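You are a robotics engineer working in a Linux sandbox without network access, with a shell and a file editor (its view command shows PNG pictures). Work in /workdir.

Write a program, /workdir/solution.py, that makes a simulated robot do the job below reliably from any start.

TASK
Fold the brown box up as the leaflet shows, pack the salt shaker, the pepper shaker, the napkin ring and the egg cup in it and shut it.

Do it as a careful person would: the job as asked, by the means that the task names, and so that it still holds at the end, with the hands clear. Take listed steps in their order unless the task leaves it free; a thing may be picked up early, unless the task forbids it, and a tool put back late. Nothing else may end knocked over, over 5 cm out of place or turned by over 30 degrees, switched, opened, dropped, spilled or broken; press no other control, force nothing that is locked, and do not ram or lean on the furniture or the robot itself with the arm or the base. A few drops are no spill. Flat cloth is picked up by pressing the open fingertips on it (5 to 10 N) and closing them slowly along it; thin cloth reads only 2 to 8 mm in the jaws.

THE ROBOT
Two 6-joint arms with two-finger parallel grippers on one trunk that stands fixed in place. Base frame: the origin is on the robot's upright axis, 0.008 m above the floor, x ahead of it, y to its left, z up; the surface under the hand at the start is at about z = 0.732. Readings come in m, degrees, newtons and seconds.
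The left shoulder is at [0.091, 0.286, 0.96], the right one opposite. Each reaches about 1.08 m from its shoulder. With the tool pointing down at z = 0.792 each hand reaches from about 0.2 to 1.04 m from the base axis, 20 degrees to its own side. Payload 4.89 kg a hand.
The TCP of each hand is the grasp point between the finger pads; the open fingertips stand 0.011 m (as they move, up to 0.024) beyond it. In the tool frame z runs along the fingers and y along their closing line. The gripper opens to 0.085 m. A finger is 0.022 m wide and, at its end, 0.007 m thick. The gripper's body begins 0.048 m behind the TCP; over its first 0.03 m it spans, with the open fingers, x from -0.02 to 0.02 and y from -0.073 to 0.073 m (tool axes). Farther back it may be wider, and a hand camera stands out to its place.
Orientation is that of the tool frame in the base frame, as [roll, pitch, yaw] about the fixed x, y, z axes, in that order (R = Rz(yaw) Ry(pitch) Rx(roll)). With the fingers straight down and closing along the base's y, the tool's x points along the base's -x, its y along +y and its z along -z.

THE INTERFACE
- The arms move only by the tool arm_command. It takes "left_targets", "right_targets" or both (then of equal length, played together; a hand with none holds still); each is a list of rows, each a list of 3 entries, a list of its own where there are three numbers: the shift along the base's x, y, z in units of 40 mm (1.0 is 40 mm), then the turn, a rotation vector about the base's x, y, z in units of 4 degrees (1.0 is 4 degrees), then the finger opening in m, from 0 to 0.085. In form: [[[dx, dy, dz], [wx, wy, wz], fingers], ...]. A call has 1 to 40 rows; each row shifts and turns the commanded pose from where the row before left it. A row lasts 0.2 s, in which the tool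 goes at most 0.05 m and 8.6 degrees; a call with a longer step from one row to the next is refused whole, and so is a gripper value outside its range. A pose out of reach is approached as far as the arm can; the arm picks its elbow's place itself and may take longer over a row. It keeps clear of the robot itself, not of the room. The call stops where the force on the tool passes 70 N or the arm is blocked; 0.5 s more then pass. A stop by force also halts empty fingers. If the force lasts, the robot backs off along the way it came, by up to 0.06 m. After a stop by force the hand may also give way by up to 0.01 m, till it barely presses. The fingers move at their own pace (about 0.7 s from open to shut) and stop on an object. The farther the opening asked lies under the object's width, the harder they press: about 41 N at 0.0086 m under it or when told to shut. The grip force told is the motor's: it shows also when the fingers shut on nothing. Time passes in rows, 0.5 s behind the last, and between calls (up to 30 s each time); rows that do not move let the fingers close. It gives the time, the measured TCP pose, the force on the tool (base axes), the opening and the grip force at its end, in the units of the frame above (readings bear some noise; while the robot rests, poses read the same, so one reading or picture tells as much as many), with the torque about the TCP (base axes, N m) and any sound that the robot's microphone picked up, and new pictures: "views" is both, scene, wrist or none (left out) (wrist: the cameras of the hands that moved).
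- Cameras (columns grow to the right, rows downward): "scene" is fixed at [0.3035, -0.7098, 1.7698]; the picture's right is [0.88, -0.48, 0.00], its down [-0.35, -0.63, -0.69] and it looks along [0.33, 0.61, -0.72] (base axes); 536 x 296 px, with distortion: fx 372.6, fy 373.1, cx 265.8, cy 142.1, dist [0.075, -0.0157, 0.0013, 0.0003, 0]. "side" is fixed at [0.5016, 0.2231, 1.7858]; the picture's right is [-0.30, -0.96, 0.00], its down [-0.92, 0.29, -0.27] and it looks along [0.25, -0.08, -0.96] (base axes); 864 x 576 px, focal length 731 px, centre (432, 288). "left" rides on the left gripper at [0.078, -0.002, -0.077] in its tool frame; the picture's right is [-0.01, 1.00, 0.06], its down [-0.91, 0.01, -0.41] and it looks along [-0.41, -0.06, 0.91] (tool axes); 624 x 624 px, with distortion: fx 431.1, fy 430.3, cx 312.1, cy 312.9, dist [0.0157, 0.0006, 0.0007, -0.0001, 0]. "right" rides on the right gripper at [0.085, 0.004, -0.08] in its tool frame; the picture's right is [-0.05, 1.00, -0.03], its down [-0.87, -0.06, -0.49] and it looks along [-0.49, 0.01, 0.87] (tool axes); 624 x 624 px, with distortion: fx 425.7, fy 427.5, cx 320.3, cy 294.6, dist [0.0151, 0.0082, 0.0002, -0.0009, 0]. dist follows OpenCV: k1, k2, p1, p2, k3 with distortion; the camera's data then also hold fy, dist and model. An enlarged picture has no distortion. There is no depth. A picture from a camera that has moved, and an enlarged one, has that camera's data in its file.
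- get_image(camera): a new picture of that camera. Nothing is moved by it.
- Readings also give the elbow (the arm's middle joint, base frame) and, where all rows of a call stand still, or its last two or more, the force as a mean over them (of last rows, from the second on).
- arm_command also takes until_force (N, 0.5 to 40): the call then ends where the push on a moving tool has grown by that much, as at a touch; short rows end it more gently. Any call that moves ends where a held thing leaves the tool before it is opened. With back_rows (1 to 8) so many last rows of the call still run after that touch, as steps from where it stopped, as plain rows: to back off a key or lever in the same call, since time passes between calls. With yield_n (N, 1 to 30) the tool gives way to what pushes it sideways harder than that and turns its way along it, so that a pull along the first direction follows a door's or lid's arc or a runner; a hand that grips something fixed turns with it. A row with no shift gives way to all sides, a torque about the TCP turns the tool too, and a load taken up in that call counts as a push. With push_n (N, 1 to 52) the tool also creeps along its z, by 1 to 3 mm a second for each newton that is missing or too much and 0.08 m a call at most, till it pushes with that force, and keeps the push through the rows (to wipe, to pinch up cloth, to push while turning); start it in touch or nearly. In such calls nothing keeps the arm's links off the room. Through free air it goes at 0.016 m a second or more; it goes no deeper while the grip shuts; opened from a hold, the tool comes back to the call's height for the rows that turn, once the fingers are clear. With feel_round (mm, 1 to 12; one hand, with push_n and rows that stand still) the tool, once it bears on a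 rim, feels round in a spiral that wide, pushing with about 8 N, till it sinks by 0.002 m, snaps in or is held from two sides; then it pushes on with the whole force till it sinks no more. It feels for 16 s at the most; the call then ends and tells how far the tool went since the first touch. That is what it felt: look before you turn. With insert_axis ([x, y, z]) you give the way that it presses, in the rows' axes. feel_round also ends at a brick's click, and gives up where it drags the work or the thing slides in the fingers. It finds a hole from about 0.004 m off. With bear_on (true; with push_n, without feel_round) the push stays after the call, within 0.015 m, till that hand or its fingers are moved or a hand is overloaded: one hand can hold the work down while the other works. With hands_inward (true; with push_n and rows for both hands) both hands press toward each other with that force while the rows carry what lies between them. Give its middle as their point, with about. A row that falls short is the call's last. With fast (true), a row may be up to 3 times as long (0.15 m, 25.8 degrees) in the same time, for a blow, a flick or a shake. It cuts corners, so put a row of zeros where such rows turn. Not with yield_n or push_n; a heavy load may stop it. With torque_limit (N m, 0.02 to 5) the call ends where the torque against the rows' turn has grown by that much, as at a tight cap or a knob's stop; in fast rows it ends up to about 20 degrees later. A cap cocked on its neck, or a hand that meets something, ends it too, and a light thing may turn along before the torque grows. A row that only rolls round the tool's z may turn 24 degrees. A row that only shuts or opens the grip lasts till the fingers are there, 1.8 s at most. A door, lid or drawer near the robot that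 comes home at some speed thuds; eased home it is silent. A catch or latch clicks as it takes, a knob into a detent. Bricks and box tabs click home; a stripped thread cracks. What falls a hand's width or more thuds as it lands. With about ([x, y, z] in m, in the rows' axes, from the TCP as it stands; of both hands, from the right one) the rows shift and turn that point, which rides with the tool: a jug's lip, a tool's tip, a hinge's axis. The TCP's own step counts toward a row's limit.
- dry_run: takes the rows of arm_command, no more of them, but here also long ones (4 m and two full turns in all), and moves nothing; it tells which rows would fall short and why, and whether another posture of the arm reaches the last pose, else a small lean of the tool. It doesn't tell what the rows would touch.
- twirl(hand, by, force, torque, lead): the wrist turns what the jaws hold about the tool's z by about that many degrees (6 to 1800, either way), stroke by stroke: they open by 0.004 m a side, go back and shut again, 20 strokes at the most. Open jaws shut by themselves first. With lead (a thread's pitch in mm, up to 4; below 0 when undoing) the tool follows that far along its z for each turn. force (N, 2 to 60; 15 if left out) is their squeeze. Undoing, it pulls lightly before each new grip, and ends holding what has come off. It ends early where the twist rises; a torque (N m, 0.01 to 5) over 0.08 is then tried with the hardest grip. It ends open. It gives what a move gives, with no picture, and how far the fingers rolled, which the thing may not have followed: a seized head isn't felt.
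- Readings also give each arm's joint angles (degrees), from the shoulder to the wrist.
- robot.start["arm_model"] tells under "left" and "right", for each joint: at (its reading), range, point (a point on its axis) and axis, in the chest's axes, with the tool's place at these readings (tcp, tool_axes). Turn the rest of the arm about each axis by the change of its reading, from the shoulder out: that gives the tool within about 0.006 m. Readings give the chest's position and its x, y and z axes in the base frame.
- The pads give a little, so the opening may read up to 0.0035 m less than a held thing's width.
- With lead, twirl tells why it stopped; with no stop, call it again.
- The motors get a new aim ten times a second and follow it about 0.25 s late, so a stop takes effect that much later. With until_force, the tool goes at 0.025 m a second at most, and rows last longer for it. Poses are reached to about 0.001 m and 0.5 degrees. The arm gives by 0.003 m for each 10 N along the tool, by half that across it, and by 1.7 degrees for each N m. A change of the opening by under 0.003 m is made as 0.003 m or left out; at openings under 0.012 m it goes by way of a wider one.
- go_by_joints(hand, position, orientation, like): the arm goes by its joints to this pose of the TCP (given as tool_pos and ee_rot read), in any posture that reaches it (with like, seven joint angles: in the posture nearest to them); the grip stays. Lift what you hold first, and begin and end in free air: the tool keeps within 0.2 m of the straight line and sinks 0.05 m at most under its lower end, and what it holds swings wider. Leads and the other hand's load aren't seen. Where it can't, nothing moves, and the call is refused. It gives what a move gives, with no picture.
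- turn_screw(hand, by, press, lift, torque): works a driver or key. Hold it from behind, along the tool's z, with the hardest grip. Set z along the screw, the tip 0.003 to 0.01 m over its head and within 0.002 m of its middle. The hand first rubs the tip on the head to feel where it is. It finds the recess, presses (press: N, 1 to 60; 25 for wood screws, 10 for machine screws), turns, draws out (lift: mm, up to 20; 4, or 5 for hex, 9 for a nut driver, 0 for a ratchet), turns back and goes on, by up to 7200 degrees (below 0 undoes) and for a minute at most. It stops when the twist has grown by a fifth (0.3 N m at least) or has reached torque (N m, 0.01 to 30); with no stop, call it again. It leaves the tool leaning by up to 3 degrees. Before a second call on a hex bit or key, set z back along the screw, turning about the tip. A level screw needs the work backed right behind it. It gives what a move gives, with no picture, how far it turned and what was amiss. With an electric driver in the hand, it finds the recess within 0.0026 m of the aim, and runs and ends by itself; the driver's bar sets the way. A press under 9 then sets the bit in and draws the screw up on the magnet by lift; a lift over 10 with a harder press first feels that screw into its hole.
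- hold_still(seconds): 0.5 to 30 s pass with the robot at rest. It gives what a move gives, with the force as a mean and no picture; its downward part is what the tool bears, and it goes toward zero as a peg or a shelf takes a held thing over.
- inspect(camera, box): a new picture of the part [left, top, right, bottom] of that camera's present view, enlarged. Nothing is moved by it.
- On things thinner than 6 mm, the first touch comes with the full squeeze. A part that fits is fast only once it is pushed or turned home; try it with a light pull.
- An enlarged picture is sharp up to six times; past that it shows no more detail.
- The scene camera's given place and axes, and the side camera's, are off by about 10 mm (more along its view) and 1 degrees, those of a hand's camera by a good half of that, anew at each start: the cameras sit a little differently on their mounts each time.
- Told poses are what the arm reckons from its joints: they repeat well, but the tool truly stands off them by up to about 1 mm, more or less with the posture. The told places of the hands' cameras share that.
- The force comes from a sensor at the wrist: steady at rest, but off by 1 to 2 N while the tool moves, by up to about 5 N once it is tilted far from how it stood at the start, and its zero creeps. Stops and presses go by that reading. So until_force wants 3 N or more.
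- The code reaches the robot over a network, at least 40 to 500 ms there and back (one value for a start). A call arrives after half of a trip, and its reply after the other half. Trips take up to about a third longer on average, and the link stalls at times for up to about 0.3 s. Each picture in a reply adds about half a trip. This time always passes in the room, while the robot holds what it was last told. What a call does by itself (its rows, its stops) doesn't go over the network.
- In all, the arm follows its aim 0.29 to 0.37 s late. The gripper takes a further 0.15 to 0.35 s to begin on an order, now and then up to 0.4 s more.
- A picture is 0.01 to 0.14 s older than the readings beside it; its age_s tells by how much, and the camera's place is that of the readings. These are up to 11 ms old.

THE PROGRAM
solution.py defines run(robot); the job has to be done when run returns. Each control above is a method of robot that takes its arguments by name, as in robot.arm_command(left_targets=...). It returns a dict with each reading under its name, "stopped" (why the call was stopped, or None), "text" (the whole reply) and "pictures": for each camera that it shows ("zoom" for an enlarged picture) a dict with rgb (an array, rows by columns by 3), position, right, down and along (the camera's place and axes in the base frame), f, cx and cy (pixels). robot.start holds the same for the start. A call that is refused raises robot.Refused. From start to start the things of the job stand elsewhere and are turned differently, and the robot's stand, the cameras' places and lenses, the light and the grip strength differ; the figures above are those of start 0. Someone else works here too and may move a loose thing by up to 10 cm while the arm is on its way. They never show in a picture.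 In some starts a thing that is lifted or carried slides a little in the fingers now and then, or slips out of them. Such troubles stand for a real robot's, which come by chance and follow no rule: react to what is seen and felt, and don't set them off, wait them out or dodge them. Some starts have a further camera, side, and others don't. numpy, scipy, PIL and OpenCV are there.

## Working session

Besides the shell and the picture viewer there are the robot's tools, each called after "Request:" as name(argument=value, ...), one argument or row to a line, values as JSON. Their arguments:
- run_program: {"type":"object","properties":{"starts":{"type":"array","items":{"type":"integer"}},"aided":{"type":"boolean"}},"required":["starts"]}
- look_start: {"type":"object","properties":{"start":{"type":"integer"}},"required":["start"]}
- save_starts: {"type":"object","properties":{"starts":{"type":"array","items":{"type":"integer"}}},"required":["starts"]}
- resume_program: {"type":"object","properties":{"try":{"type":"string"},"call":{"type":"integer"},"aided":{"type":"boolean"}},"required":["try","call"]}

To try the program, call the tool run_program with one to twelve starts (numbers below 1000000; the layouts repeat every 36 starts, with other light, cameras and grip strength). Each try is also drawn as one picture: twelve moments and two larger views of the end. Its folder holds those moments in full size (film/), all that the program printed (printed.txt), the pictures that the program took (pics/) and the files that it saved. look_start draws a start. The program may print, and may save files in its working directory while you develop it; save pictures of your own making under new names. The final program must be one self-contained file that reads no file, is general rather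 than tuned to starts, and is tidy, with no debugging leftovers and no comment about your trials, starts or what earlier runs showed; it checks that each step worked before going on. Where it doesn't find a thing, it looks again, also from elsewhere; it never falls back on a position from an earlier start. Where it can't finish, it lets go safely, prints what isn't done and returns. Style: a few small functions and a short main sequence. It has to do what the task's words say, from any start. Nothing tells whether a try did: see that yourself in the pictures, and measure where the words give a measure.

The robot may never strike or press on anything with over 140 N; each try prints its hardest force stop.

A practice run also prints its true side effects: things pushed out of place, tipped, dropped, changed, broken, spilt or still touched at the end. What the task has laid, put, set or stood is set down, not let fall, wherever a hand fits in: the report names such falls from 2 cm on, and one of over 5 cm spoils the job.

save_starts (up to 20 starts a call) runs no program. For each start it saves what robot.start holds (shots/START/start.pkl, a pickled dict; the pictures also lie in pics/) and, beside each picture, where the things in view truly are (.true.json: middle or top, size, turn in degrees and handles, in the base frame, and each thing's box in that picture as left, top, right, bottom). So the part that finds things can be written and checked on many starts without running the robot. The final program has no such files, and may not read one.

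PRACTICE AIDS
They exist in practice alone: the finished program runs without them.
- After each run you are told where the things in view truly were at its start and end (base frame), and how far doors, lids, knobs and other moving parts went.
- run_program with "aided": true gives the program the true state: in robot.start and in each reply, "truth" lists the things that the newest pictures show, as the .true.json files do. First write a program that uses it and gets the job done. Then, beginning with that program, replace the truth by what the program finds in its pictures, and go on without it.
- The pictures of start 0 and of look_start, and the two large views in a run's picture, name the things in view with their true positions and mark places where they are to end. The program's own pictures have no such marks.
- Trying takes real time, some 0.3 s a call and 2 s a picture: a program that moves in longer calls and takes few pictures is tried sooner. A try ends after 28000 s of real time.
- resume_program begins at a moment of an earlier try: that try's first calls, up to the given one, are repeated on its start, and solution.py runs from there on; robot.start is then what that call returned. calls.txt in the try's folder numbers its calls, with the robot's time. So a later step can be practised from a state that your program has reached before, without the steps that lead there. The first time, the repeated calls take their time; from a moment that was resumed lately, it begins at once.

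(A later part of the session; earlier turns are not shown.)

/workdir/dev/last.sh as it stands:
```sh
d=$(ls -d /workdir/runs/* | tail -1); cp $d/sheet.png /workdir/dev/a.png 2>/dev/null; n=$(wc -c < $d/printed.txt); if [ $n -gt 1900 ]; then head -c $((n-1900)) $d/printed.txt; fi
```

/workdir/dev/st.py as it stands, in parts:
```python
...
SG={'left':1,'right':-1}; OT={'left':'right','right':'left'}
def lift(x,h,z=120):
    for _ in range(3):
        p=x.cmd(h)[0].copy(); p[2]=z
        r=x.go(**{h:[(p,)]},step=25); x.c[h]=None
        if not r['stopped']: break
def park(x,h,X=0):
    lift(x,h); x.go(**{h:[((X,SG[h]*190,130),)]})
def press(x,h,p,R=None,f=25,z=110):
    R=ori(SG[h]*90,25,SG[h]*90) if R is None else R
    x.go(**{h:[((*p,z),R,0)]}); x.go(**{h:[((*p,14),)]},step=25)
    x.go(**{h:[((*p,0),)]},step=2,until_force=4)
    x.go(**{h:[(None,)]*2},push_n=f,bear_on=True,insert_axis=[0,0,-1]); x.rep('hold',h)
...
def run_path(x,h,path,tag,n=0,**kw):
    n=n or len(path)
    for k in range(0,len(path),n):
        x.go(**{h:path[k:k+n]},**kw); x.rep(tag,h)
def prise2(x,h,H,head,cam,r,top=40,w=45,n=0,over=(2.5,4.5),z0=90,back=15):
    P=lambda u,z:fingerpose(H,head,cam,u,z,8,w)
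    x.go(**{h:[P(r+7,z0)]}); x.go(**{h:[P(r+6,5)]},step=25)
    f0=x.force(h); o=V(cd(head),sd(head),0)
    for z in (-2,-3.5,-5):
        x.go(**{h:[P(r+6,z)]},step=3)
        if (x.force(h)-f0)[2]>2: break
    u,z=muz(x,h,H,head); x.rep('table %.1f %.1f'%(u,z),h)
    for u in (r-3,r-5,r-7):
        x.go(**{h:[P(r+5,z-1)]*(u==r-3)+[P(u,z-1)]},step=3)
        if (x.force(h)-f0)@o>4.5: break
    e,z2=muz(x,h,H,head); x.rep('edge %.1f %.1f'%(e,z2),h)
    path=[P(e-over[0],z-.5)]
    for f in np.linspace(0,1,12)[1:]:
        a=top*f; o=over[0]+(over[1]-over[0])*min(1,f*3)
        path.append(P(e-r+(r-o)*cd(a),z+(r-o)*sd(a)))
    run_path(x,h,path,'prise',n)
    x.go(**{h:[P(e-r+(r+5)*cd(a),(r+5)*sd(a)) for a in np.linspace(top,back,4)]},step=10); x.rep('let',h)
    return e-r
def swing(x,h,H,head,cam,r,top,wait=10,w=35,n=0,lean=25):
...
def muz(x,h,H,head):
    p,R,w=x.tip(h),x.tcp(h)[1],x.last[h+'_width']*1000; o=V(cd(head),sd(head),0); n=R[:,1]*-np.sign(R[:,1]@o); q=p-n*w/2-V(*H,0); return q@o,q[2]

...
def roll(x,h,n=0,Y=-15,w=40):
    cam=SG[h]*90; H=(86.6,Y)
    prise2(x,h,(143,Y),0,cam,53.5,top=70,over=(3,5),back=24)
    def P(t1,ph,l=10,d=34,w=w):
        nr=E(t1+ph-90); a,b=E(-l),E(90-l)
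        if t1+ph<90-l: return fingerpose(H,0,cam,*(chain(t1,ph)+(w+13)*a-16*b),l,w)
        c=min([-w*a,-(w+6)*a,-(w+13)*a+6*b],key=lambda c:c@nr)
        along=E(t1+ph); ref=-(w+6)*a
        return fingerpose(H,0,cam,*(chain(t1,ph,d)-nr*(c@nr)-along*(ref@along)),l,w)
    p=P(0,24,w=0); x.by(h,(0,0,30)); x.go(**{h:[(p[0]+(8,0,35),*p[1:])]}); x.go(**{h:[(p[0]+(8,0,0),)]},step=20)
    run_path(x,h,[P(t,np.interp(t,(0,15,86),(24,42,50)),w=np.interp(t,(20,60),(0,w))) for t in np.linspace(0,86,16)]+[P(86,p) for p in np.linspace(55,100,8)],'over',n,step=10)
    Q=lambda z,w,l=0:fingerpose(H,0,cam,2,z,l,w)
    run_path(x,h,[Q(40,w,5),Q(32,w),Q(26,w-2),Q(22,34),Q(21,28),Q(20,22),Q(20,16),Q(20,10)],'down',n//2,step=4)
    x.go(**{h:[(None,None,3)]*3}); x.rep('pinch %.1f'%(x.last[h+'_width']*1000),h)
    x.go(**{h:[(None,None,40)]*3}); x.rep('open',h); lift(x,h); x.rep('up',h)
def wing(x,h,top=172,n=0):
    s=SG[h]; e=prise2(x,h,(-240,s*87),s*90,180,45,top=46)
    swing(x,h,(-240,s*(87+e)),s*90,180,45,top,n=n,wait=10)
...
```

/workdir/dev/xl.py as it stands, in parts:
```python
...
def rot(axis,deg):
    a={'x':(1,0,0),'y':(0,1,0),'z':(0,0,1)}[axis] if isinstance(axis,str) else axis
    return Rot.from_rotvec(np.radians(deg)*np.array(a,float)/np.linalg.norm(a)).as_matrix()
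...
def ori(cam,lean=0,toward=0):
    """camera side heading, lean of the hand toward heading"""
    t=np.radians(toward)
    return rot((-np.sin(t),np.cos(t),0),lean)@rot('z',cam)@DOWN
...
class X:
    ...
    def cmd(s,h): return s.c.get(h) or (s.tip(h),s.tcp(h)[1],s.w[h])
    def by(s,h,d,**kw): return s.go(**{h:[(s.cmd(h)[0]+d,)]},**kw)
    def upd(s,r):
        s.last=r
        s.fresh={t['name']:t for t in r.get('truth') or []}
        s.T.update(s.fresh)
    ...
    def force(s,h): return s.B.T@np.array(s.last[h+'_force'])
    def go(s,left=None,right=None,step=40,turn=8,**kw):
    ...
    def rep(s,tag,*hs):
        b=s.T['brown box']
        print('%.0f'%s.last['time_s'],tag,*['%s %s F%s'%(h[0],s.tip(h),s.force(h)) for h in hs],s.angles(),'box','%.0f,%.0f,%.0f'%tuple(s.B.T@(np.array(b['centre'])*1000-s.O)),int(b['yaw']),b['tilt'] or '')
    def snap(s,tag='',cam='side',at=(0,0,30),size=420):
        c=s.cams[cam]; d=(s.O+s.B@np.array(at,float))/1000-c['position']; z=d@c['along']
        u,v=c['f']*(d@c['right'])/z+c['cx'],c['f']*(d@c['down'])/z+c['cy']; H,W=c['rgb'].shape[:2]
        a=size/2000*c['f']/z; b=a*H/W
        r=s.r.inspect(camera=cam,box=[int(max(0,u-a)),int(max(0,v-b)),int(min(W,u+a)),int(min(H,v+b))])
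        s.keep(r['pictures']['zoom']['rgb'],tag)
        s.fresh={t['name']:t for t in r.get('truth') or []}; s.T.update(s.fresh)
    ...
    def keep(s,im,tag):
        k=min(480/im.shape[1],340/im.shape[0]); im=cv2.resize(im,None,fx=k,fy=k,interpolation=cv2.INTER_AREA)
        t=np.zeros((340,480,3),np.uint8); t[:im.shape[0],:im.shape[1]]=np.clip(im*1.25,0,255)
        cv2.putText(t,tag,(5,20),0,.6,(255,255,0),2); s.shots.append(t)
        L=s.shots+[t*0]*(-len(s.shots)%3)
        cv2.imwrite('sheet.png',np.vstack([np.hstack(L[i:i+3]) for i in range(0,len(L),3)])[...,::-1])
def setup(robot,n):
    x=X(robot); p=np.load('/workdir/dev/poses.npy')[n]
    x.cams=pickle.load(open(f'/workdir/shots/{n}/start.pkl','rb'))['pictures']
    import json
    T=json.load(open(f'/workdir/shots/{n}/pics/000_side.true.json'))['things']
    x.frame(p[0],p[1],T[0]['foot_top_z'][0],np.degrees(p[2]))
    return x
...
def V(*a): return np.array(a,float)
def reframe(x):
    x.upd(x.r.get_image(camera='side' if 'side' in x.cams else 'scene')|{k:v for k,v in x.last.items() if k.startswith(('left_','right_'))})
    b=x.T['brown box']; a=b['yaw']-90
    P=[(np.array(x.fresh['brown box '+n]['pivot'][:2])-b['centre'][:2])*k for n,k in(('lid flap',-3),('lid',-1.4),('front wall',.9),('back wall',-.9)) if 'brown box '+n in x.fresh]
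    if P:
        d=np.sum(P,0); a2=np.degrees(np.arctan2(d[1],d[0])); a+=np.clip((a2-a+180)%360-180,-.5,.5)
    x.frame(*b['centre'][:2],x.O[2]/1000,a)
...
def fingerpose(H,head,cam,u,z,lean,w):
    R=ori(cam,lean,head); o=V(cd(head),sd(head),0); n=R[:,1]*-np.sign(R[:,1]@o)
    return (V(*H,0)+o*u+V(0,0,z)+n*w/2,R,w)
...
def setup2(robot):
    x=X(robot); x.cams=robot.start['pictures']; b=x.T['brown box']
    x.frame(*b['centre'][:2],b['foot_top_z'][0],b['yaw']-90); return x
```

Request:
run_program(
  starts=[12,23,27,40,46],
  aided=true,
)

```text
start 12: the program crashed; ended at 48 s after 19 calls; force stops 0; side effects: order box is still touched; picture: runs/027_start12/film.png
truly, at the start (base frame, m): brown box middle [0.643, 0.268, 0.734], turned 82.0 degrees; salt shaker middle [0.886, 0.399, 0.752], turned 173.0 degrees; brown box inside top [0.642, 0.269, 0.735], turned 82.0 degrees; pepper shaker middle [0.48, 0.486, 0.752], turned 95.0 degrees; napkin ring middle [0.747, 0.481, 0.747], turned 11.0 degrees; egg cup middle [0.657, 0.507, 0.752], turned -58.0 degrees; brown box left back ear middle [0.516, 0.167, 0.734], turned to 0.0 degrees (shut 90.0, open 0.0); brown box right lid wing middle [0.436, 0.406, 0.734], turned to 0.0 degrees (shut 90.0, open 0.0); brown box left side middle [0.627, 0.151, 0.734], turned to 0.0 degrees (shut 90.0, open 0.0); brown box lid flap middle [0.322, 0.313, 0.734], turned to -0.0 degrees (shut 90.0, open 0.0); brown box lid middle [0.424, 0.299, 0.734], turned to 0.0 degrees (shut 90.0, open 0.0); brown box left lid wing middle [0.406, 0.193, 0.734], turned to 0.0 degrees (shut 90.0, open 0.0); brown box left front ear middle [0.739, 0.136, 0.734], turned to -0.0 degrees (shut 90.0, open 0.0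); brown box back wall middle [0.531, 0.284, 0.734], turned to -0.0 degrees (shut 90.0, open 0.0); brown box right back ear middle [0.548, 0.401, 0.734], turned to 0.0 degrees (shut 90.0, open 0.0); brown box front wall middle [0.756, 0.253, 0.734], turned to -0.0 degrees (shut 90.0, open 0.0)
truly, at the end (base frame, m): brown box middle [0.645, 0.269, 0.734], turned 82.0 degrees; salt shaker middle [0.886, 0.399, 0.752], turned 173.0 degrees; brown box inside top [0.643, 0.269, 0.735], turned 82.0 degrees; pepper shaker middle [0.48, 0.486, 0.752], turned 95.0 degrees; napkin ring middle [0.747, 0.481, 0.747], turned 11.0 degrees; egg cup middle [0.657, 0.507, 0.752], turned -58.0 degrees; brown box right side middle [0.661, 0.386, 0.734], turned to 0.0 degrees (shut 90.0, open 0.0); brown box left side middle [0.628, 0.152, 0.734], turned to 0.1 degrees (shut 90.0, open 0.0); brown box back wall middle [0.532, 0.285, 0.734], turned to 0.0 degrees (shut 90.0, open 0.0); brown box front wall middle [0.757, 0.253, 0.734], turned to 0.0 degrees (shut 90.0, open 0.0); brown box right back ear middle [0.55, 0.401, 0.734], turned to 0.0 degrees (shut 90.0, open 0.0); brown box right front ear middle [0.772, 0.37, 0.734], turned to -0.0 degrees (shut 90.0, open 0.0); brown box wall top middle [0.786, 0.249, 0.734], turned to -0.0 degrees (shut 90.0, open 0.0); brown box left back ear middle [0.517, 0.168, 0.734], turned to 0.0 degrees (shut 90.0, open 0.0); brown box left front ear middle [0.74, 0.137, 0.734], turned to 0.0 degrees (shut 90.0, open 0.0); brown box inner wall middle [0.816, 0.245, 0.734], turned to -0.0 degrees (shut 90.0, open 0.0)
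truly, parts that move: brown box left back ear turns from 90 (shut) to 0 (open) degrees: 0 at the start, 0 to 0 on the way, 0 at the end; brown box right lid wing turns from 90 (shut) to 0 (open) degrees: 0 at the start, 0 to 0 on the way, 0 at the end; brown box left side turns from 90 (shut) to 0 (open) degrees: 0 at the start, 0 to 0.1 on the way, 0.1 at the end; brown box lid flap turns from 90 (shut) to 0 (open) degrees: -0 at the start, -0 to -0 on the way, -0 at the end; brown box lid turns from 90 (shut) to 0 (open) degrees: 0 at the start, 0 to 0 on the way, 0 at the end; brown box left lid wing turns from 90 (shut) to 0 (open) degrees: 0 at the start, 0 to 0 on the way, 0 at the end; brown box left front ear turns from 90 (shut) to 0 (open) degrees: -0 at the start, -0 to -0 on the way, 0 at the end; brown box back wall turns from 90 (shut) to 0 (open) degrees: -0 at the start, -0 to -0 on the way, 0 at the end
['scene', 'right', 'left', 'side']
11 hold l [ 0.  45.4  8.2] F[-5.7 -2.6 25.1]  box 0,0,2 82 
18 table 60.0 0.4 r [   0.6 -128.9    3.4] F[-0.3 -1.5  4. ]  box 1,1,2 82 
21 edge 51.5 0.3 r [   1.  -120.2    3.2] F[ 0.6 -6.9  4.7]  box 1,1,2 82 
24 prise r [   0.4 -105.6   34.6] F[-0.4  0.2 -0.2]  box 1,1,2 82 
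26 let r [   0.4 -124.5   18.4] F[-0.4  0.  -0.1]  box 1,1,2 82 
33 swing r [  0.3 -51.2  39.1] F[ 0.4 -0.6  0.5]  box 1,1,2 82 
47 off r [ -0.1 -97.3  95.5] F[ 0.  -0.3 -0.7]  box 2,1,2 82 
Traceback (most recent call last):
  File "solution.py", line 6, in run
    e=prise2(x,h,(0,-91.5),-90,180,53.3); swing(x,h,(0,-91.5-e),-90,180,53.3,130,wait=10); reframe(x); x.rep('end')
                                                                                                       ~~~~~^^^^^^^
  File "/workdir/dev/xl.py", line 65, in rep
    print('%.0f'%s.last['time_s'],tag,*['%s %s F%s'%(h[0],s.tip(h),s.force(h)) for h in hs],s.angles(),'box','%.0f,%.0f,%.0f'%tuple(s.B.T@(np.array(b['centre'])*1000-s.O)),int(b['yaw']),b['tilt'] or '')
                 ~~~~~~^^^^^^^^^^
KeyError: 'time_s'

start 23: the program crashed; ended at 41 s after 18 calls; force stops 0; side effects: order box is still touched; picture: runs/027_start23/film.png
truly, at the start (base frame, m): brown box middle [0.737, -0.01, 0.751], turned 79.0 degrees; salt shaker middle [0.749, 0.35, 0.77], turned -28.0 degrees; brown box inside top [0.735, -0.01, 0.753], turned 79.0 degrees; pepper shaker middle [0.748, 0.23, 0.77], turned 117.0 degrees; napkin ring middle [0.836, 0.213, 0.763], turned -23.0 degrees; egg cup middle [0.627, 0.295, 0.768], turned 173.0 degrees; brown box left lid wing middle [0.495, -0.071, 0.751], turned to 0.0 degrees (shut 90.0, open 0.0); brown box left back ear middle [0.603, -0.104, 0.751], turned to 0.0 degrees (shut 90.0, open 0.0); brown box back wall middle [0.626, 0.012, 0.751], turned to -0.0 degrees (shut 90.0, open 0.0); brown box lid middle [0.52, 0.034, 0.751], turned to 0.0 degrees (shut 90.0, open 0.0); brown box left side middle [0.713, -0.126, 0.751], turned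 to 0.0 degrees (shut 90.0, open 0.0); brown box lid flap middle [0.418, 0.054, 0.751], turned to 0.0 degrees (shut 90.0, open 0.0); brown box right lid wing middle [0.538, 0.14, 0.751], turned to 0.0 degrees (shut 90.0, open 0.0); brown box right back ear middle [0.65, 0.128, 0.751], turned to 0.0 degrees (shut 90.0, open 0.0); brown box right side middle [0.76, 0.106, 0.751], turned to 0.0 degrees (shut 90.0, open 0.0); brown box left front ear middle [0.824, -0.148, 0.751], turned to -0.0 degrees (shut 90.0, open 0.0)
truly, at the end (base frame, m): brown box middle [0.739, -0.01, 0.751], turned 78.0 degrees; salt shaker middle [0.749, 0.35, 0.77], turned -28.0 degrees; brown box inside top [0.737, -0.009, 0.753], turned 78.0 degrees; pepper shaker middle [0.748, 0.23, 0.77], turned 117.0 degrees; napkin ring middle [0.836, 0.213, 0.763], turned -23.0 degrees; egg cup middle [0.627, 0.295, 0.768], turned 173.0 degrees; brown box right side middle [0.762, 0.106, 0.751], turned to 0.0 degrees (shut 90.0, open 0.0); brown box left side middle [0.715, -0.126, 0.751], turned to 0.0 degrees (shut 90.0, open 0.0); brown box back wall middle [0.628, 0.013, 0.751], turned to 0.0 degrees (shut 90.0, open 0.0); brown box front wall middle [0.85, -0.032, 0.751], turned to 0.0 degrees (shut 90.0, open 0.0); brown box right back ear middle [0.652, 0.128, 0.751], turned to 0.0 degrees (shut 90.0, open 0.0); brown box right front ear middle [0.872, 0.083, 0.751], turned to 0.0 degrees (shut 90.0, open 0.0); brown box wall top middle [0.879, -0.038, 0.751], turned to -0.0 degrees (shut 90.0, open 0.0); brown box left back ear middle [0.605, -0.103, 0.751], turned to 0.0 degrees (shut 90.0, open 0.0); brown box left front ear middle [0.825, -0.148, 0.751], turned to 0.0 degrees (shut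 90.0, open 0.0); brown box inner wall middle [0.908, -0.044, 0.751], turned to -0.0 degrees (shut 90.0, open 0.0)
truly, parts that move: brown box left lid wing turns from 90 (shut) to 0 (open) degrees: 0 at the start, 0 to 0 on the way, 0 at the end; brown box left back ear turns from 90 (shut) to 0 (open) degrees: 0 at the start, 0 to 0 on the way, 0 at the end; brown box back wall turns from 90 (shut) to 0 (open) degrees: -0 at the start, -0 to -0 on the way, 0 at the end; brown box lid turns from 90 (shut) to 0 (open) degrees: 0 at the start, 0 to 0 on the way, 0 at the end; brown box left side turns from 90 (shut) to 0 (open) degrees: 0 at the start, 0 to 0 on the way, 0 at the end; brown box lid flap turns from 90 (shut) to 0 (open) degrees: 0 at the start, 0 to 0 on the way, 0 at the end; brown box right lid wing turns from 90 (shut) to 0 (open) degrees: 0 at the start, 0 to 0 on the way, 0 at the end; brown box right back ear turns from 90 (shut) to 0 (open) degrees: 0 at the start, 0 to 0 on the way, 0 at the end
['scene', 'right', 'left', 'side']
10 hold l [-0.1 45.2  6. ] F[-6.5  0.4 22.1]  box 0,0,1 79 
15 table 59.2 -0.3 r [  -0.5 -128.1    2.8] F[-2.2  1.1  4.8]  box 1,0,1 79 
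17 edge 52.6 -0.5 r [  -0.1 -121.     2.6] F[-1.4 -5.7  2.9]  box 1,0,1 79 
20 prise r [  -1.2 -105.9   34.4] F[-0.7  0.4 -1.4]  box 1,0,1 78 
21 let r [  -0.9 -124.9   18.2] F[-0.8  0.  -0.6]  box 1,0,1 78 
27 swing r [ -1.1 -50.4  38.9] F[-0.4  0.1 -0.2]  box 1,0,1 78 
41 off r [ -0.9 -96.7  95.6] F[-1.3  0.4 -1. ]  box 2,0,1 78 
Traceback (most recent call last):
  File "solution.py", line 6, in run
    e=prise2(x,h,(0,-91.5),-90,180,53.3); swing(x,h,(0,-91.5-e),-90,180,53.3,130,wait=10); reframe(x); x.rep('end')
                                                                                                       ~~~~~^^^^^^^
  File "/workdir/dev/xl.py", line 65, in rep
    print('%.0f'%s.last['time_s'],tag,*['%s %s F%s'%(h[0],s.tip(h),s.force(h)) for h in hs],s.angles(),'box','%.0f,%.0f,%.0f'%tuple(s.B.T@(np.array(b['centre'])*1000-s.O)),int(b['yaw']),b['tilt'] or '')
                 ~~~~~~^^^^^^^^^^
KeyError: 'time_s'

start 27: the program crashed; ended at 46 s after 19 calls; force stops 0; side effects: order box is still touched; picture: runs/027_start27/film.png
truly, at the start (base frame, m): brown box middle [0.699, 0.036, 0.742], turned 107.0 degrees; salt shaker middle [0.775, 0.515, 0.762], turned -61.0 degrees; brown box inside top [0.697, 0.035, 0.744], turned 107.0 degrees; pepper shaker middle [0.686, 0.347, 0.762], turned -118.0 degrees; napkin ring middle [0.915, 0.405, 0.756], turned 62.0 degrees; egg cup middle [0.705, 0.401, 0.759], turned 90.0 degrees; brown box back wall middle [0.59, 0.003, 0.742], turned to -0.0 degrees (shut 90.0, open 0.0); brown box lid middle [0.487, -0.029, 0.742], turned to 0.0 degrees (shut 90.0, open 0.0); brown box left back ear middle [0.625, -0.11, 0.742], turned to 0.0 degrees (shut 90.0, open 0.0); brown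 box left lid wing middle [0.515, -0.133, 0.742], turned to 0.0 degrees (shut 90.0, open 0.0); brown box right back ear middle [0.557, 0.116, 0.742], turned to 0.0 degrees (shut 90.0, open 0.0); brown box right lid wing middle [0.452, 0.073, 0.742], turned to 0.0 degrees (shut 90.0, open 0.0); brown box lid flap middle [0.388, -0.059, 0.742], turned to 0.0 degrees (shut 90.0, open 0.0); brown box left side middle [0.733, -0.077, 0.742], turned to 0.0 degrees (shut 90.0, open 0.0); brown box right side middle [0.664, 0.149, 0.742], turned to 0.0 degrees (shut 90.0, open 0.0); brown box front wall middle [0.807, 0.069, 0.742], turned to -0.0 degrees (shut 90.0, open 0.0)
truly, at the end (base frame, m): brown box middle [0.699, 0.036, 0.742], turned 107.0 degrees; salt shaker middle [0.775, 0.515, 0.762], turned -61.0 degrees; brown box inside top [0.698, 0.035, 0.744], turned 107.0 degrees; pepper shaker middle [0.686, 0.347, 0.762], turned -118.0 degrees; napkin ring middle [0.915, 0.405, 0.756], turned 62.0 degrees; egg cup middle [0.705, 0.401, 0.759], turned 90.0 degrees; brown box right side middle [0.665, 0.149, 0.742], turned to 0.0 degrees (shut 90.0, open 0.0); brown box left side middle [0.728, -0.058, 0.768], turned to 75.3 degrees (shut 90.0, open 0.0); brown box back wall middle [0.591, 0.003, 0.742], turned to 0.0 degrees (shut 90.0, open 0.0); brown box front wall middle [0.808, 0.069, 0.743], turned to 0.0 degrees (shut 90.0, open 0.0); brown box right back ear middle [0.557, 0.116, 0.743], turned to 0.0 degrees (shut 90.0, open 0.0); brown box right front ear middle [0.773, 0.182, 0.743], turned to -0.0 degrees (shut 90.0, open 0.0); brown box left back ear middle [0.62, -0.091, 0.768], turned to 0.0 degrees (shut 90.0, open 0.0); brown box left front ear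 middle [0.836, -0.025, 0.768], turned to 0.0 degrees (shut 90.0, open 0.0); brown box wall top middle [0.836, 0.078, 0.743], turned to -0.0 degrees (shut 90.0, open 0.0); brown box inner wall middle [0.864, 0.086, 0.743], turned to -0.0 degrees (shut 90.0, open 0.0)
truly, parts that move: brown box back wall turns from 90 (shut) to 0 (open) degrees: -0 at the start, -0 to -0 on the way, 0 at the end; brown box lid turns from 90 (shut) to 0 (open) degrees: 0 at the start, 0 to 0 on the way, 0 at the end; brown box left back ear turns from 90 (shut) to 0 (open) degrees: 0 at the start, 0 to 0 on the way, 0 at the end; brown box left lid wing turns from 90 (shut) to 0 (open) degrees: 0 at the start, 0 to 0 on the way, 0 at the end; brown box right back ear turns from 90 (shut) to 0 (open) degrees: 0 at the start, 0 to 0 on the way, 0 at the end; brown box right lid wing turns from 90 (shut) to 0 (open) degrees: 0 at the start, 0 to 0 on the way, 0 at the end; brown box lid flap turns from 90 (shut) to 0 (open) degrees: 0 at the start, 0 to 0 on the way, 0 at the end; brown box left side turns from 90 (shut) to 0 (open) degrees: 0 at the start, 0 to 127.6 on the way, 75.3 at the end
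['scene', 'right', 'left', 'side']
11 hold l [ 0.  45.1  7.4] F[-5.6  0.7 21.9]  box 0,0,1 107 
17 table 60.4 1.2 r [   0.4 -129.3    4.2] F[-0.2  0.1  5.8]  box 0,0,1 107 
20 edge 52.6 1.3 r [   0.8 -121.1    4.3] F[-0.2 -7.8  0.8]  box 0,0,1 107 
24 prise r [   0.6 -109.5   36.9] F[ 0.5 -8.7  0.7] ls=38 box 0,0,1 107 
26 let r [   0.3 -125.    18.9] F[0.7 0.4 0. ] ls=14 box 0,0,1 107 
32 swing r [  0.3 -51.4  41.1] F[ 0.3 -3.3  0.6] ls=127 box 0,0,1 107 
46 off r [ -0.1 -96.6  96. ] F[ 0.3  1.1 -1.8] ls=75 box 0,0,1 107 
Traceback (most recent call last):
  File "solution.py", line 6, in run
    e=prise2(x,h,(0,-91.5),-90,180,53.3); swing(x,h,(0,-91.5-e),-90,180,53.3,130,wait=10); reframe(x); x.rep('end')
                                                                                                       ~~~~~^^^^^^^
  File "/workdir/dev/xl.py", line 65, in rep
    print('%.0f'%s.last['time_s'],tag,*['%s %s F%s'%(h[0],s.tip(h),s.force(h)) for h in hs],s.angles(),'box','%.0f,%.0f,%.0f'%tuple(s.B.T@(np.array(b['centre'])*1000-s.O)),int(b['yaw']),b['tilt'] or '')
                 ~~~~~~^^^^^^^^^^
KeyError: 'time_s'

start 40: the program crashed; ended at 46 s after 18 calls; force stops 0; side effects: order box is still touched; picture: runs/027_start40/film.png
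truly, at the start (base frame, m): brown box middle [0.668, 0.071, 0.74], turned 90.0 degrees; salt shaker middle [0.599, 0.45, 0.759], turned 166.0 degrees; brown box inside top [0.666, 0.071, 0.741], turned 90.0 degrees; pepper shaker middle [0.599, 0.343, 0.759], turned -15.0 degrees; napkin ring middle [0.729, 0.277, 0.752], turned -40.0 degrees; egg cup middle [0.785, 0.341, 0.758], turned 59.0 degrees; brown box left back ear middle [0.555, -0.047, 0.74], turned to 0.0 degrees (shut 90.0, open 0.0); brown box left side middle [0.667, -0.047, 0.74], turned to 0.0 degrees (shut 90.0, open 0.0); brown box left lid wing middle [0.443, -0.036, 0.74], turned to 0.0 degrees (shut 90.0, open 0.0); brown box back wall middle [0.554, 0.071, 0.74], turned to -0.0 degrees (shut 90.0, open 0.0); brown box lid middle [0.446, 0.072, 0.74], turned to 0.0 degrees (shut 90.0, open 0.0); brown box right lid wing middle [0.443, 0.179, 0.74], turned to 0.0 degrees (shut 90.0, open 0.0); brown box right back ear middle [0.556, 0.189, 0.74], turned to 0.0 degrees (shut 90.0, open 0.0); brown box left front ear middle [0.78, -0.047, 0.74], turned to -0.0 degrees (shut 90.0, open 0.0); brown box lid flap middle [0.343, 0.072, 0.74], turned to 0.0 degrees (shut 90.0, open 0.0); brown box front wall middle [0.781, 0.071, 0.74], turned to -0.0 degrees (shut 90.0, open 0.0)
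truly, at the end (base frame, m): brown box middle [0.669, 0.072, 0.74], turned 90.0 degrees; salt shaker middle [0.599, 0.45, 0.759], turned 166.0 degrees; brown box inside top [0.667, 0.072, 0.741], turned 90.0 degrees; pepper shaker middle [0.599, 0.343, 0.759], turned -15.0 degrees; napkin ring middle [0.729, 0.277, 0.752], turned -40.0 degrees; egg cup middle [0.785, 0.341, 0.758], turned 59.0 degrees; brown box right side middle [0.669, 0.19, 0.74], turned to 0.0 degrees (shut 90.0, open 0.0); brown box left side middle [0.669, -0.046, 0.74], turned to 0.0 degrees (shut 90.0, open 0.0); brown box back wall middle [0.556, 0.072, 0.74], turned to 0.0 degrees (shut 90.0, open 0.0); brown box front wall middle [0.782, 0.072, 0.74], turned to 0.0 degrees (shut 90.0, open 0.0); brown box right back ear middle [0.557, 0.19, 0.74], turned to 0.0 degrees (shut 90.0, open 0.0); brown box right front ear middle [0.782, 0.19, 0.74], turned to 0.0 degrees (shut 90.0, open 0.0); brown box wall top middle [0.812, 0.072, 0.74], turned to 0.0 degrees (shut 90.0, open 0.0); brown box left back ear middle [0.556, -0.046, 0.74], turned to 0.0 degrees (shut 90.0, open 0.0); brown box left front ear middle [0.781, -0.046, 0.74], turned to -0.0 degrees (shut 90.0, open 0.0); brown box inner wall middle [0.842, 0.072, 0.74], turned to 0.0 degrees (shut 90.0, open 0.0)
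truly, parts that move: brown box left back ear turns from 90 (shut) to 0 (open) degrees: 0 at the start, 0 to 0 on the way, 0 at the end; brown box left side turns from 90 (shut) to 0 (open) degrees: 0 at the start, 0 to 0 on the way, 0 at the end; brown box left lid wing turns from 90 (shut) to 0 (open) degrees: 0 at the start, 0 to 0 on the way, 0 at the end; brown box back wall turns from 90 (shut) to 0 (open) degrees: -0 at the start, -0 to -0 on the way, 0 at the end; brown box lid turns from 90 (shut) to 0 (open) degrees: 0 at the start, 0 to 0 on the way, 0 at the end; brown box right lid wing turns from 90 (shut) to 0 (open) degrees: 0 at the start, 0 to 0 on the way, 0 at the end; brown box right back ear turns from 90 (shut) to 0 (open) degrees: 0 at the start, 0 to 0 on the way, 0 at the end; brown box left front ear turns from 90 (shut) to 0 (open) degrees: -0 at the start, -0 to -0 on the way, -0 at the end
['scene', 'right', 'left', 'side']
11 hold l [-0.4 44.7  7.4] F[-7.2 -0.  21.8]  box 0,0,2 90 
18 table 59.4 0.1 r [  -0.1 -128.5    3.1] F[-2.4 -0.5  5.1]  box 0,0,2 90 
19 edge 52.1 0.1 r [  -0.4 -120.9    3.2] F[-1.8 -4.4  1.6]  box 0,0,2 90 
23 prise r [  -0.2 -105.7   35. ] F[-1.1  0.1  0.1]  box 1,1,2 90 
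25 let r [   0.1 -124.8   18.6] F[-0.6  0.3  0.6]  box 1,1,2 90 
31 swing r [ -0.7 -50.1  39.5] F[-1.6 -0.2  0.2]  box 1,1,2 90 
45 off r [ -0.2 -96.8  96.1] F[-2.1  0.4 -0.2]  box 1,1,2 90 
Traceback (most recent call last):
  File "solution.py", line 6, in run
    e=prise2(x,h,(0,-91.5),-90,180,53.3); swing(x,h,(0,-91.5-e),-90,180,53.3,130,wait=10); reframe(x); x.rep('end')
                                                                                                       ~~~~~^^^^^^^
  File "/workdir/dev/xl.py", line 65, in rep
    print('%.0f'%s.last['time_s'],tag,*['%s %s F%s'%(h[0],s.tip(h),s.force(h)) for h in hs],s.angles(),'box','%.0f,%.0f,%.0f'%tuple(s.B.T@(np.array(b['centre'])*1000-s.O)),int(b['yaw']),b['tilt'] or '')
                 ~~~~~~^^^^^^^^^^
KeyError: 'time_s'

start 46: the program crashed; ended at 42 s after 18 calls; force stops 0; side effects: order box is still touched; picture: runs/027_start46/film.png
truly, at the start (base frame, m): brown box middle [0.663, 0.088, 0.738], turned 66.0 degrees; salt shaker middle [0.807, 0.335, 0.758], turned -12.0 degrees; brown box inside top [0.661, 0.089, 0.74], turned 66.0 degrees; pepper shaker middle [1.06, 0.265, 0.758], turned -127.0 degrees; napkin ring middle [0.75, 0.354, 0.751], turned 154.0 degrees; egg cup middle [0.629, 0.345, 0.756], turned 65.0 degrees; brown box right lid wing middle [0.501, 0.278, 0.738], turned to 0.0 degrees (shut 90.0, open 0.0); brown box right back ear middle [0.608, 0.242, 0.738], turned to 0.0 degrees (shut 90.0, open 0.0); brown box left back ear middle [0.512, 0.026, 0.738], turned to 0.0 degrees (shut 90.0, open 0.0); brown box left side middle [0.615, -0.019, 0.738], turned to 0.0 degrees (shut 90.0, open 0.0); brown box lid middle [0.46, 0.178, 0.738],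 turned to -0.0 degrees (shut 90.0, open 0.0); brown box back wall middle [0.559, 0.135, 0.738], turned to -0.0 degrees (shut 90.0, open 0.0); brown box lid flap middle [0.366, 0.221, 0.738], turned to -0.0 degrees (shut 90.0, open 0.0); brown box left lid wing middle [0.414, 0.082, 0.738], turned to 0.0 degrees (shut 90.0, open 0.0); brown box left front ear middle [0.717, -0.065, 0.738], turned to -0.0 degrees (shut 90.0, open 0.0); brown box right side middle [0.711, 0.196, 0.738], turned to -0.0 degrees (shut 90.0, open 0.0)
truly, at the end (base frame, m): brown box middle [0.664, 0.089, 0.738], turned 66.0 degrees; salt shaker middle [0.807, 0.335, 0.758], turned -12.0 degrees; brown box inside top [0.662, 0.09, 0.74], turned 66.0 degrees; pepper shaker middle [1.06, 0.265, 0.758], turned -127.0 degrees; napkin ring middle [0.75, 0.354, 0.751], turned 154.0 degrees; egg cup middle [0.629, 0.345, 0.756], turned 65.0 degrees; brown box right side middle [0.712, 0.197, 0.738], turned to 0.0 degrees (shut 90.0, open 0.0); brown box left side middle [0.616, -0.019, 0.738], turned to 0.0 degrees (shut 90.0, open 0.0); brown box front wall middle [0.767, 0.043, 0.738], turned to 0.0 degrees (shut 90.0, open 0.0); brown box back wall middle [0.56, 0.135, 0.738], turned to 0.0 degrees (shut 90.0, open 0.0); brown box right front ear middle [0.815, 0.151, 0.738], turned to 0.0 degrees (shut 90.0, open 0.0); brown box right back ear middle [0.609, 0.243, 0.738], turned to 0.0 degrees (shut 90.0, open 0.0); brown box wall top middle [0.795, 0.031, 0.738], turned to -0.0 degrees (shut 90.0, open 0.0); brown box left back ear middle [0.513, 0.027, 0.738], turned to 0.0 degrees (shut 90.0, open 0.0); brown box left front ear middle [0.719, -0.065, 0.738], turned to 0.0 degrees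 (shut 90.0, open 0.0); brown box inner wall middle [0.821, 0.019, 0.738], turned to -0.0 degrees (shut 90.0, open 0.0)
truly, parts that move: brown box right lid wing turns from 90 (shut) to 0 (open) degrees: 0 at the start, 0 to 0 on the way, 0 at the end; brown box right back ear turns from 90 (shut) to 0 (open) degrees: 0 at the start, 0 to 0 on the way, 0 at the end; brown box left back ear turns from 90 (shut) to 0 (open) degrees: 0 at the start, 0 to 0 on the way, 0 at the end; brown box left side turns from 90 (shut) to 0 (open) degrees: 0 at the start, 0 to 0 on the way, 0 at the end; brown box lid turns from 90 (shut) to 0 (open) degrees: -0 at the start, -0 to -0 on the way, -0 at the end; brown box back wall turns from 90 (shut) to 0 (open) degrees: -0 at the start, -0 to -0 on the way, 0 at the end; brown box lid flap turns from 90 (shut) to 0 (open) degrees: -0 at the start, -0 to -0 on the way, -0 at the end; brown box left lid wing turns from 90 (shut) to 0 (open) degrees: 0 at the start, 0 to 0 on the way, 0 at the end
['scene', 'right', 'left', 'side']
11 hold l [ 0.2 44.8  6.9] F[-6.1 -2.4 22.3]  box 0,0,1 66 
15 table 59.7 -0.1 r [  -0.1 -128.9    3. ] F[ 0.6 -0.8  2.1]  box 0,0,1 66 
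17 edge 52.6 0.0 r [   0.1 -121.3    3.1] F[-0.9 -5.3  1.3]  box -0,1,1 66 
20 prise r [  -0.2 -106.9   35.5] F[-0.3 -0.3 -1. ]  box 1,1,1 66 
22 let r [  -0.5 -125.3   19.7] F[-0.2  0.  -0.1]  box 1,1,1 66 
29 swing r [ -0.2 -50.6  40.1] F[-1.  -0.2  0.2]  box 1,1,1 66 
42 off r [ -0.3 -97.3  96.2] F[-0.8 -0.7 -0.8]  box 1,1,1 66 
Traceback (most recent call last):
  File "solution.py", line 6, in run
    e=prise2(x,h,(0,-91.5),-90,180,53.3); swing(x,h,(0,-91.5-e),-90,180,53.3,130,wait=10); reframe(x); x.rep('end')
                                                                                                       ~~~~~^^^^^^^
  File "/workdir/dev/xl.py", line 65, in rep
    print('%.0f'%s.last['time_s'],tag,*['%s %s F%s'%(h[0],s.tip(h),s.force(h)) for h in hs],s.angles(),'box','%.0f,%.0f,%.0f'%tuple(s.B.T@(np.array(b['centre'])*1000-s.O)),int(b['yaw']),b['tilt'] or '')
                 ~~~~~~^^^^^^^^^^
KeyError: 'time_s'
```

```bash
cd /workdir
sed -i "s/if k.startswith(('left_','right_'))})/if k.startswith(('left_','right_','time'))})/" dev/xl.py
cat > solution.py <<'EOF'
import sys; sys.path.insert(0,'/workdir/dev')
from st import *
def run(robot):
    x=setup2(robot); reframe(x); h='right'
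    x.go(right=[((0,-190,130),ori(180))]); press(x,'left',(0,45)); H=(0,-91.5); r=53.3
    def st(): u,z=muz(x,h,H,-90); F=x.force(h); return '(%.1f %.1f F %.1f %.1f a%.0f)'%(u,z,-F[1],F[2],x.T['brown box left side']['now'])
    for lean,w in ((8,45),(4,70),(12,30)):
        P=lambda u,z:fingerpose(H,-90,180,u,z,lean,w)
        for o in (3,6,9):
            x.go(right=[P(r+6,12)]); x.go(right=[P(r+6,-2)],step=3); u,z=muz(x,h,H,-90); out=[st()]
            x.go(right=[P(r+5,z-1),P(r-o,z-1)],step=3); out.append(st())
            for dz in (1.5,4,8):
                x.go(right=[P(r-o,z+dz)],step=3); out.append(st())
            x.go(right=[P(r+6,z+8)],step=5)
            print(lean,o,*out)
        x.go(right=[P(r+6,-1),P(r-3,-1)],step=3)
        p=x.r.inspect(camera=h,box=[130,380,530,620])['pictures']['zoom']['rgb']; x.keep(p,str(lean))
        x.go(right=[P(r+6,0)],step=5)
    x.rep('end')
EOF
```

```text
(no output)
```

Request:
run_program(
  starts=[40],
  aided=true,
)

```text
start 40: the program ran to its end; ended at 122 s after 78 calls; force stops 0; side effects: order box is still touched; picture: runs/028_start40/film.png
truly, at the start (base frame, m): brown box middle [0.668, 0.071, 0.74], turned 90.0 degrees; salt shaker middle [0.599, 0.45, 0.759], turned 166.0 degrees; brown box inside top [0.666, 0.071, 0.741], turned 90.0 degrees; pepper shaker middle [0.599, 0.343, 0.759], turned -15.0 degrees; napkin ring middle [0.729, 0.277, 0.752], turned -40.0 degrees; egg cup middle [0.785, 0.341, 0.758], turned 59.0 degrees; brown box left back ear middle [0.555, -0.047, 0.74], turned to 0.0 degrees (shut 90.0, open 0.0); brown box left side middle [0.667, -0.047, 0.74], turned to 0.0 degrees (shut 90.0, open 0.0); brown box left lid wing middle [0.443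, -0.036, 0.74], turned to 0.0 degrees (shut 90.0, open 0.0); brown box back wall middle [0.554, 0.071, 0.74], turned to -0.0 degrees (shut 90.0, open 0.0); brown box lid middle [0.446, 0.072, 0.74], turned to 0.0 degrees (shut 90.0, open 0.0); brown box right lid wing middle [0.443, 0.179, 0.74], turned to 0.0 degrees (shut 90.0, open 0.0); brown box right back ear middle [0.556, 0.189, 0.74], turned to 0.0 degrees (shut 90.0, open 0.0); brown box left front ear middle [0.78, -0.047, 0.74], turned to -0.0 degrees (shut 90.0, open 0.0); brown box lid flap middle [0.343, 0.072, 0.74], turned to 0.0 degrees (shut 90.0, open 0.0); brown box front wall middle [0.781, 0.071, 0.74], turned to -0.0 degrees (shut 90.0, open 0.0)
truly, at the end (base frame, m): brown box middle [0.67, 0.073, 0.74], turned 90.0 degrees; salt shaker middle [0.599, 0.45, 0.759], turned 166.0 degrees; brown box inside top [0.668, 0.073, 0.741], turned 90.0 degrees; pepper shaker middle [0.599, 0.343, 0.759], turned -15.0 degrees; napkin ring middle [0.729, 0.277, 0.752], turned -40.0 degrees; egg cup middle [0.785, 0.341, 0.758], turned 59.0 degrees; brown box left side middle [0.67, -0.045, 0.74], turned to 0.1 degrees (shut 90.0, open 0.0); brown box right side middle [0.67, 0.191, 0.74], turned to 0.0 degrees (shut 90.0, open 0.0); brown box left back ear middle [0.557, -0.045, 0.74], turned to -0.0 degrees (shut 90.0, open 0.0); brown box left front ear middle [0.782, -0.045, 0.74], turned to -0.0 degrees (shut 90.0, open 0.0); brown box back wall middle [0.557, 0.073, 0.74], turned to 0.0 degrees (shut 90.0, open 0.0); brown box front wall middle [0.783, 0.073, 0.74], turned to 0.0 degrees (shut 90.0, open 0.0); brown box right back ear middle [0.558, 0.191, 0.74], turned to 0.0 degrees (shut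 90.0, open 0.0); brown box right front ear middle [0.783, 0.191, 0.74], turned to 0.0 degrees (shut 90.0, open 0.0); brown box wall top middle [0.813, 0.073, 0.74], turned to -0.0 degrees (shut 90.0, open 0.0); brown box inner wall middle [0.843, 0.072, 0.74], turned to -0.0 degrees (shut 90.0, open 0.0)
truly, parts that move: brown box left back ear turns from 90 (shut) to 0 (open) degrees: 0 at the start, 0 to 0 on the way, -0 at the end; brown box left side turns from 90 (shut) to 0 (open) degrees: 0 at the start, 0 to 8.2 on the way, 0.1 at the end; brown box left lid wing turns from 90 (shut) to 0 (open) degrees: 0 at the start, 0 to 0 on the way, 0 at the end; brown box back wall turns from 90 (shut) to 0 (open) degrees: -0 at the start, -0 to -0 on the way, 0 at the end; brown box lid turns from 90 (shut) to 0 (open) degrees: 0 at the start, 0 to 0 on the way, 0 at the end; brown box right lid wing turns from 90 (shut) to 0 (open) degrees: 0 at the start, 0 to 0 on the way, 0 at the end; brown box right back ear turns from 90 (shut) to 0 (open) degrees: 0 at the start, 0 to 0 on the way, 0 at the end; brown box left front ear turns from 90 (shut) to 0 (open) degrees: -0 at the start, -0 to -0 on the way, -0 at the end
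11 hold l [-0.4 45.   7.4] F[-7.3 -0.2 21.6]  box 0,0,2 90 
8 3 (59.1 0.3 F 0.0 4.3 a0) (51.7 0.1 F 4.1 1.9 a-0) (52.2 1.2 F 4.4 -0.2 a1) (51.9 3.9 F 3.8 -1.4 a4) (50.2 8.1 F 0.2 -0.1 a1)
8 6 (59.5 0.5 F 0.0 4.6 a1) (52.0 0.0 F 9.2 2.0 a1) (51.7 1.7 F 8.9 -0.3 a2) (51.3 3.9 F 8.8 -0.7 a5) (50.7 6.8 F 6.6 -2.1 a8)
8 9 (59.5 0.1 F 0.3 4.1 a0) (49.6 -0.0 F 11.6 2.0 a0) (49.7 1.5 F 11.6 -0.2 a2) (49.4 3.5 F 10.2 -0.5 a4) (49.1 7.4 F 9.6 -1.0 a8)
4 3 (59.1 -0.3 F -0.2 4.9 a0) (51.0 -0.3 F 2.5 3.6 a0) (50.5 0.7 F 0.4 -0.2 a0) (50.7 3.2 F 0.0 -0.7 a0) (50.5 7.1 F -0.3 -0.4 a0)
4 6 (59.5 -0.3 F 0.0 5.1 a0) (50.3 -0.4 F 5.1 3.0 a0) (50.2 0.3 F 6.5 -0.4 a1) (50.1 2.6 F 6.0 -1.0 a3) (49.7 5.9 F 5.5 -2.1 a7)
4 9 (59.7 -0.1 F -0.3 4.8 a0) (50.2 -0.8 F 11.9 1.7 a0) (49.7 0.6 F 11.4 -0.5 a2) (49.7 2.9 F 11.5 -0.8 a4) (49.0 6.2 F 10.3 -1.5 a8)
12 3 (60.5 0.6 F 0.4 6.2 a0) (52.3 0.6 F 3.0 4.9 a0) (50.5 0.8 F 0.3 0.2 a0) (50.4 5.1 F -0.3 -0.1 a0) (50.4 8.9 F -0.2 -0.2 a0)
12 6 (59.5 0.6 F 0.2 5.7 a0) (50.1 0.5 F 4.9 3.2 a0) (50.0 0.8 F 3.6 -0.2 a0) (50.0 3.1 F 4.5 -1.0 a3) (48.0 8.6 F -0.2 0.1 a1)
12 9 (59.7 0.5 F -0.2 6.0 a1) (49.8 0.5 F 9.9 4.0 a1) (49.6 0.7 F 10.3 -0.1 a1) (49.5 2.7 F 9.1 -0.2 a3) (49.2 7.5 F 7.6 -1.4 a8)
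122 end  box 2,2,2 90
```

```bash
cd /workdir; sh dev/last.sh
```

```text
(no output)
```

View /workdir/dev/a.png

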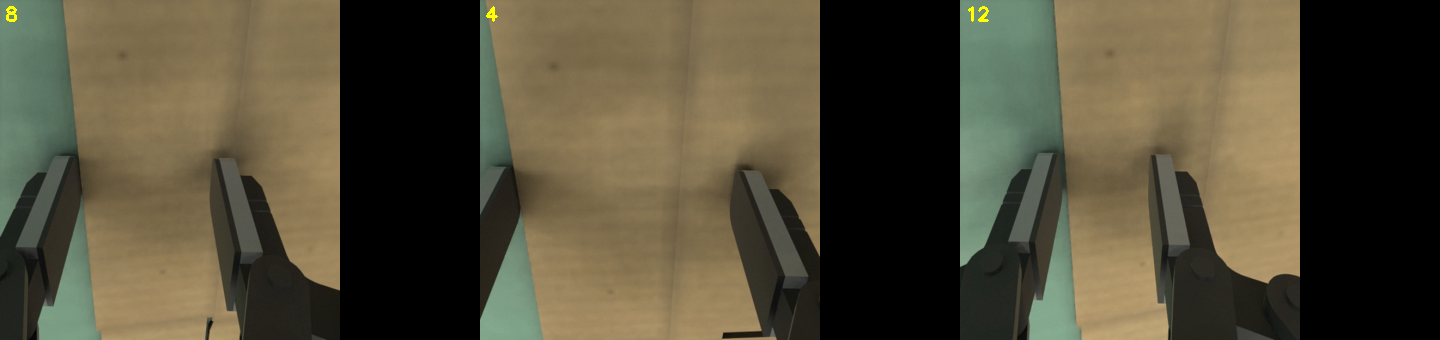

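```bash
cd /workdir
python3 - <<'EOF'
s=open('dev/st.py').read()
s=s.replace("over=(2.5,4.5)","over=(6,6)").replace("for u in (r-3,r-5,r-7)","for u in (r-6,r-9,r-12,r-15)").replace("(u==r-3)","(u==r-6)").replace("@o>4.5","@o>6").replace("over=(3,5),back=24","over=(6,5),back=24").replace("f=25,z=110","f=38,z=110")
s+='''
def tipup(x,h,dx,n=0):
    s=SG[h]; R0=ori(180,35,0); p0=V(-35,s*92,30); C=V(-86.6+dx,0,1.6)
    W=lambda b,w:(C+rot('y',-b)@(p0+(dx,0,0)-C),rot('y',-b)@R0,w)
    x.go(**{h:[(p0-R0[:,2]*90,R0,30)]}); x.go(**{h:[(p0,)]},step=20); x.go(**{h:[(p0,R0,0)]*3}); x.rep('grip',h)
    x.go(**{h:[W(0,0)]},step=12); x.rep('shift',h)
    run_path(x,h,[W(b,0) for b in np.linspace(0,90,19)[1:]],'tip',n); x.snap('tip',at=(0,0,80)); x.snap('tip','scene',at=(0,0,80))
    x.upd(x.r.hold_still(seconds=6))
    x.go(**{h:[W(b,0) for b in np.linspace(90,25,12)]}); x.rep('back',h)
    return W
'''
open('dev/st.py','w').write(s)
EOF
cat > solution.py <<'EOF'
import sys; sys.path.insert(0,'/workdir/dev')
from st import *
def run(robot):
    x=setup(robot,4); reframe(x); h='left'; g='right'
    W=tipup(x,h,0,n=6)
    press(x,g,(-220,-45)); x.go(left=[W(25,30)]*3); x.by(h,-70*x.cmd(h)[1][:,2]); x.rep('let',h); x.go(left=[((-200,170,130),)]); x.snap('held',at=(-100,0,30))
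    wing(x,h,top=165); lift(x,h,100); press(x,h,(-220,45)); park(x,g,-220); wing(x,g,top=165); x.snap('wings',at=(-100,0,30))
    lift(x,g,100); x.go(right=[((-320,-100,110),ori(-90))])
    e=prise2(x,g,(-302.6,-45),180,-90,44.4,top=46); swing(x,g,(-302.6-e,-45),180,-90,44.4,106,wait=5); x.snap('flap',at=(-100,0,30)); park(x,g,-100); x.snap('flap','scene',at=(-100,0,30)); x.rep('end')
EOF
grep get_image runs/023_start4/calls.txt | tail -4
```

```text
131 265.7 s get_image
146 301.1 s get_image
161 340.7 s get_image
186 390.1 s get_image
```

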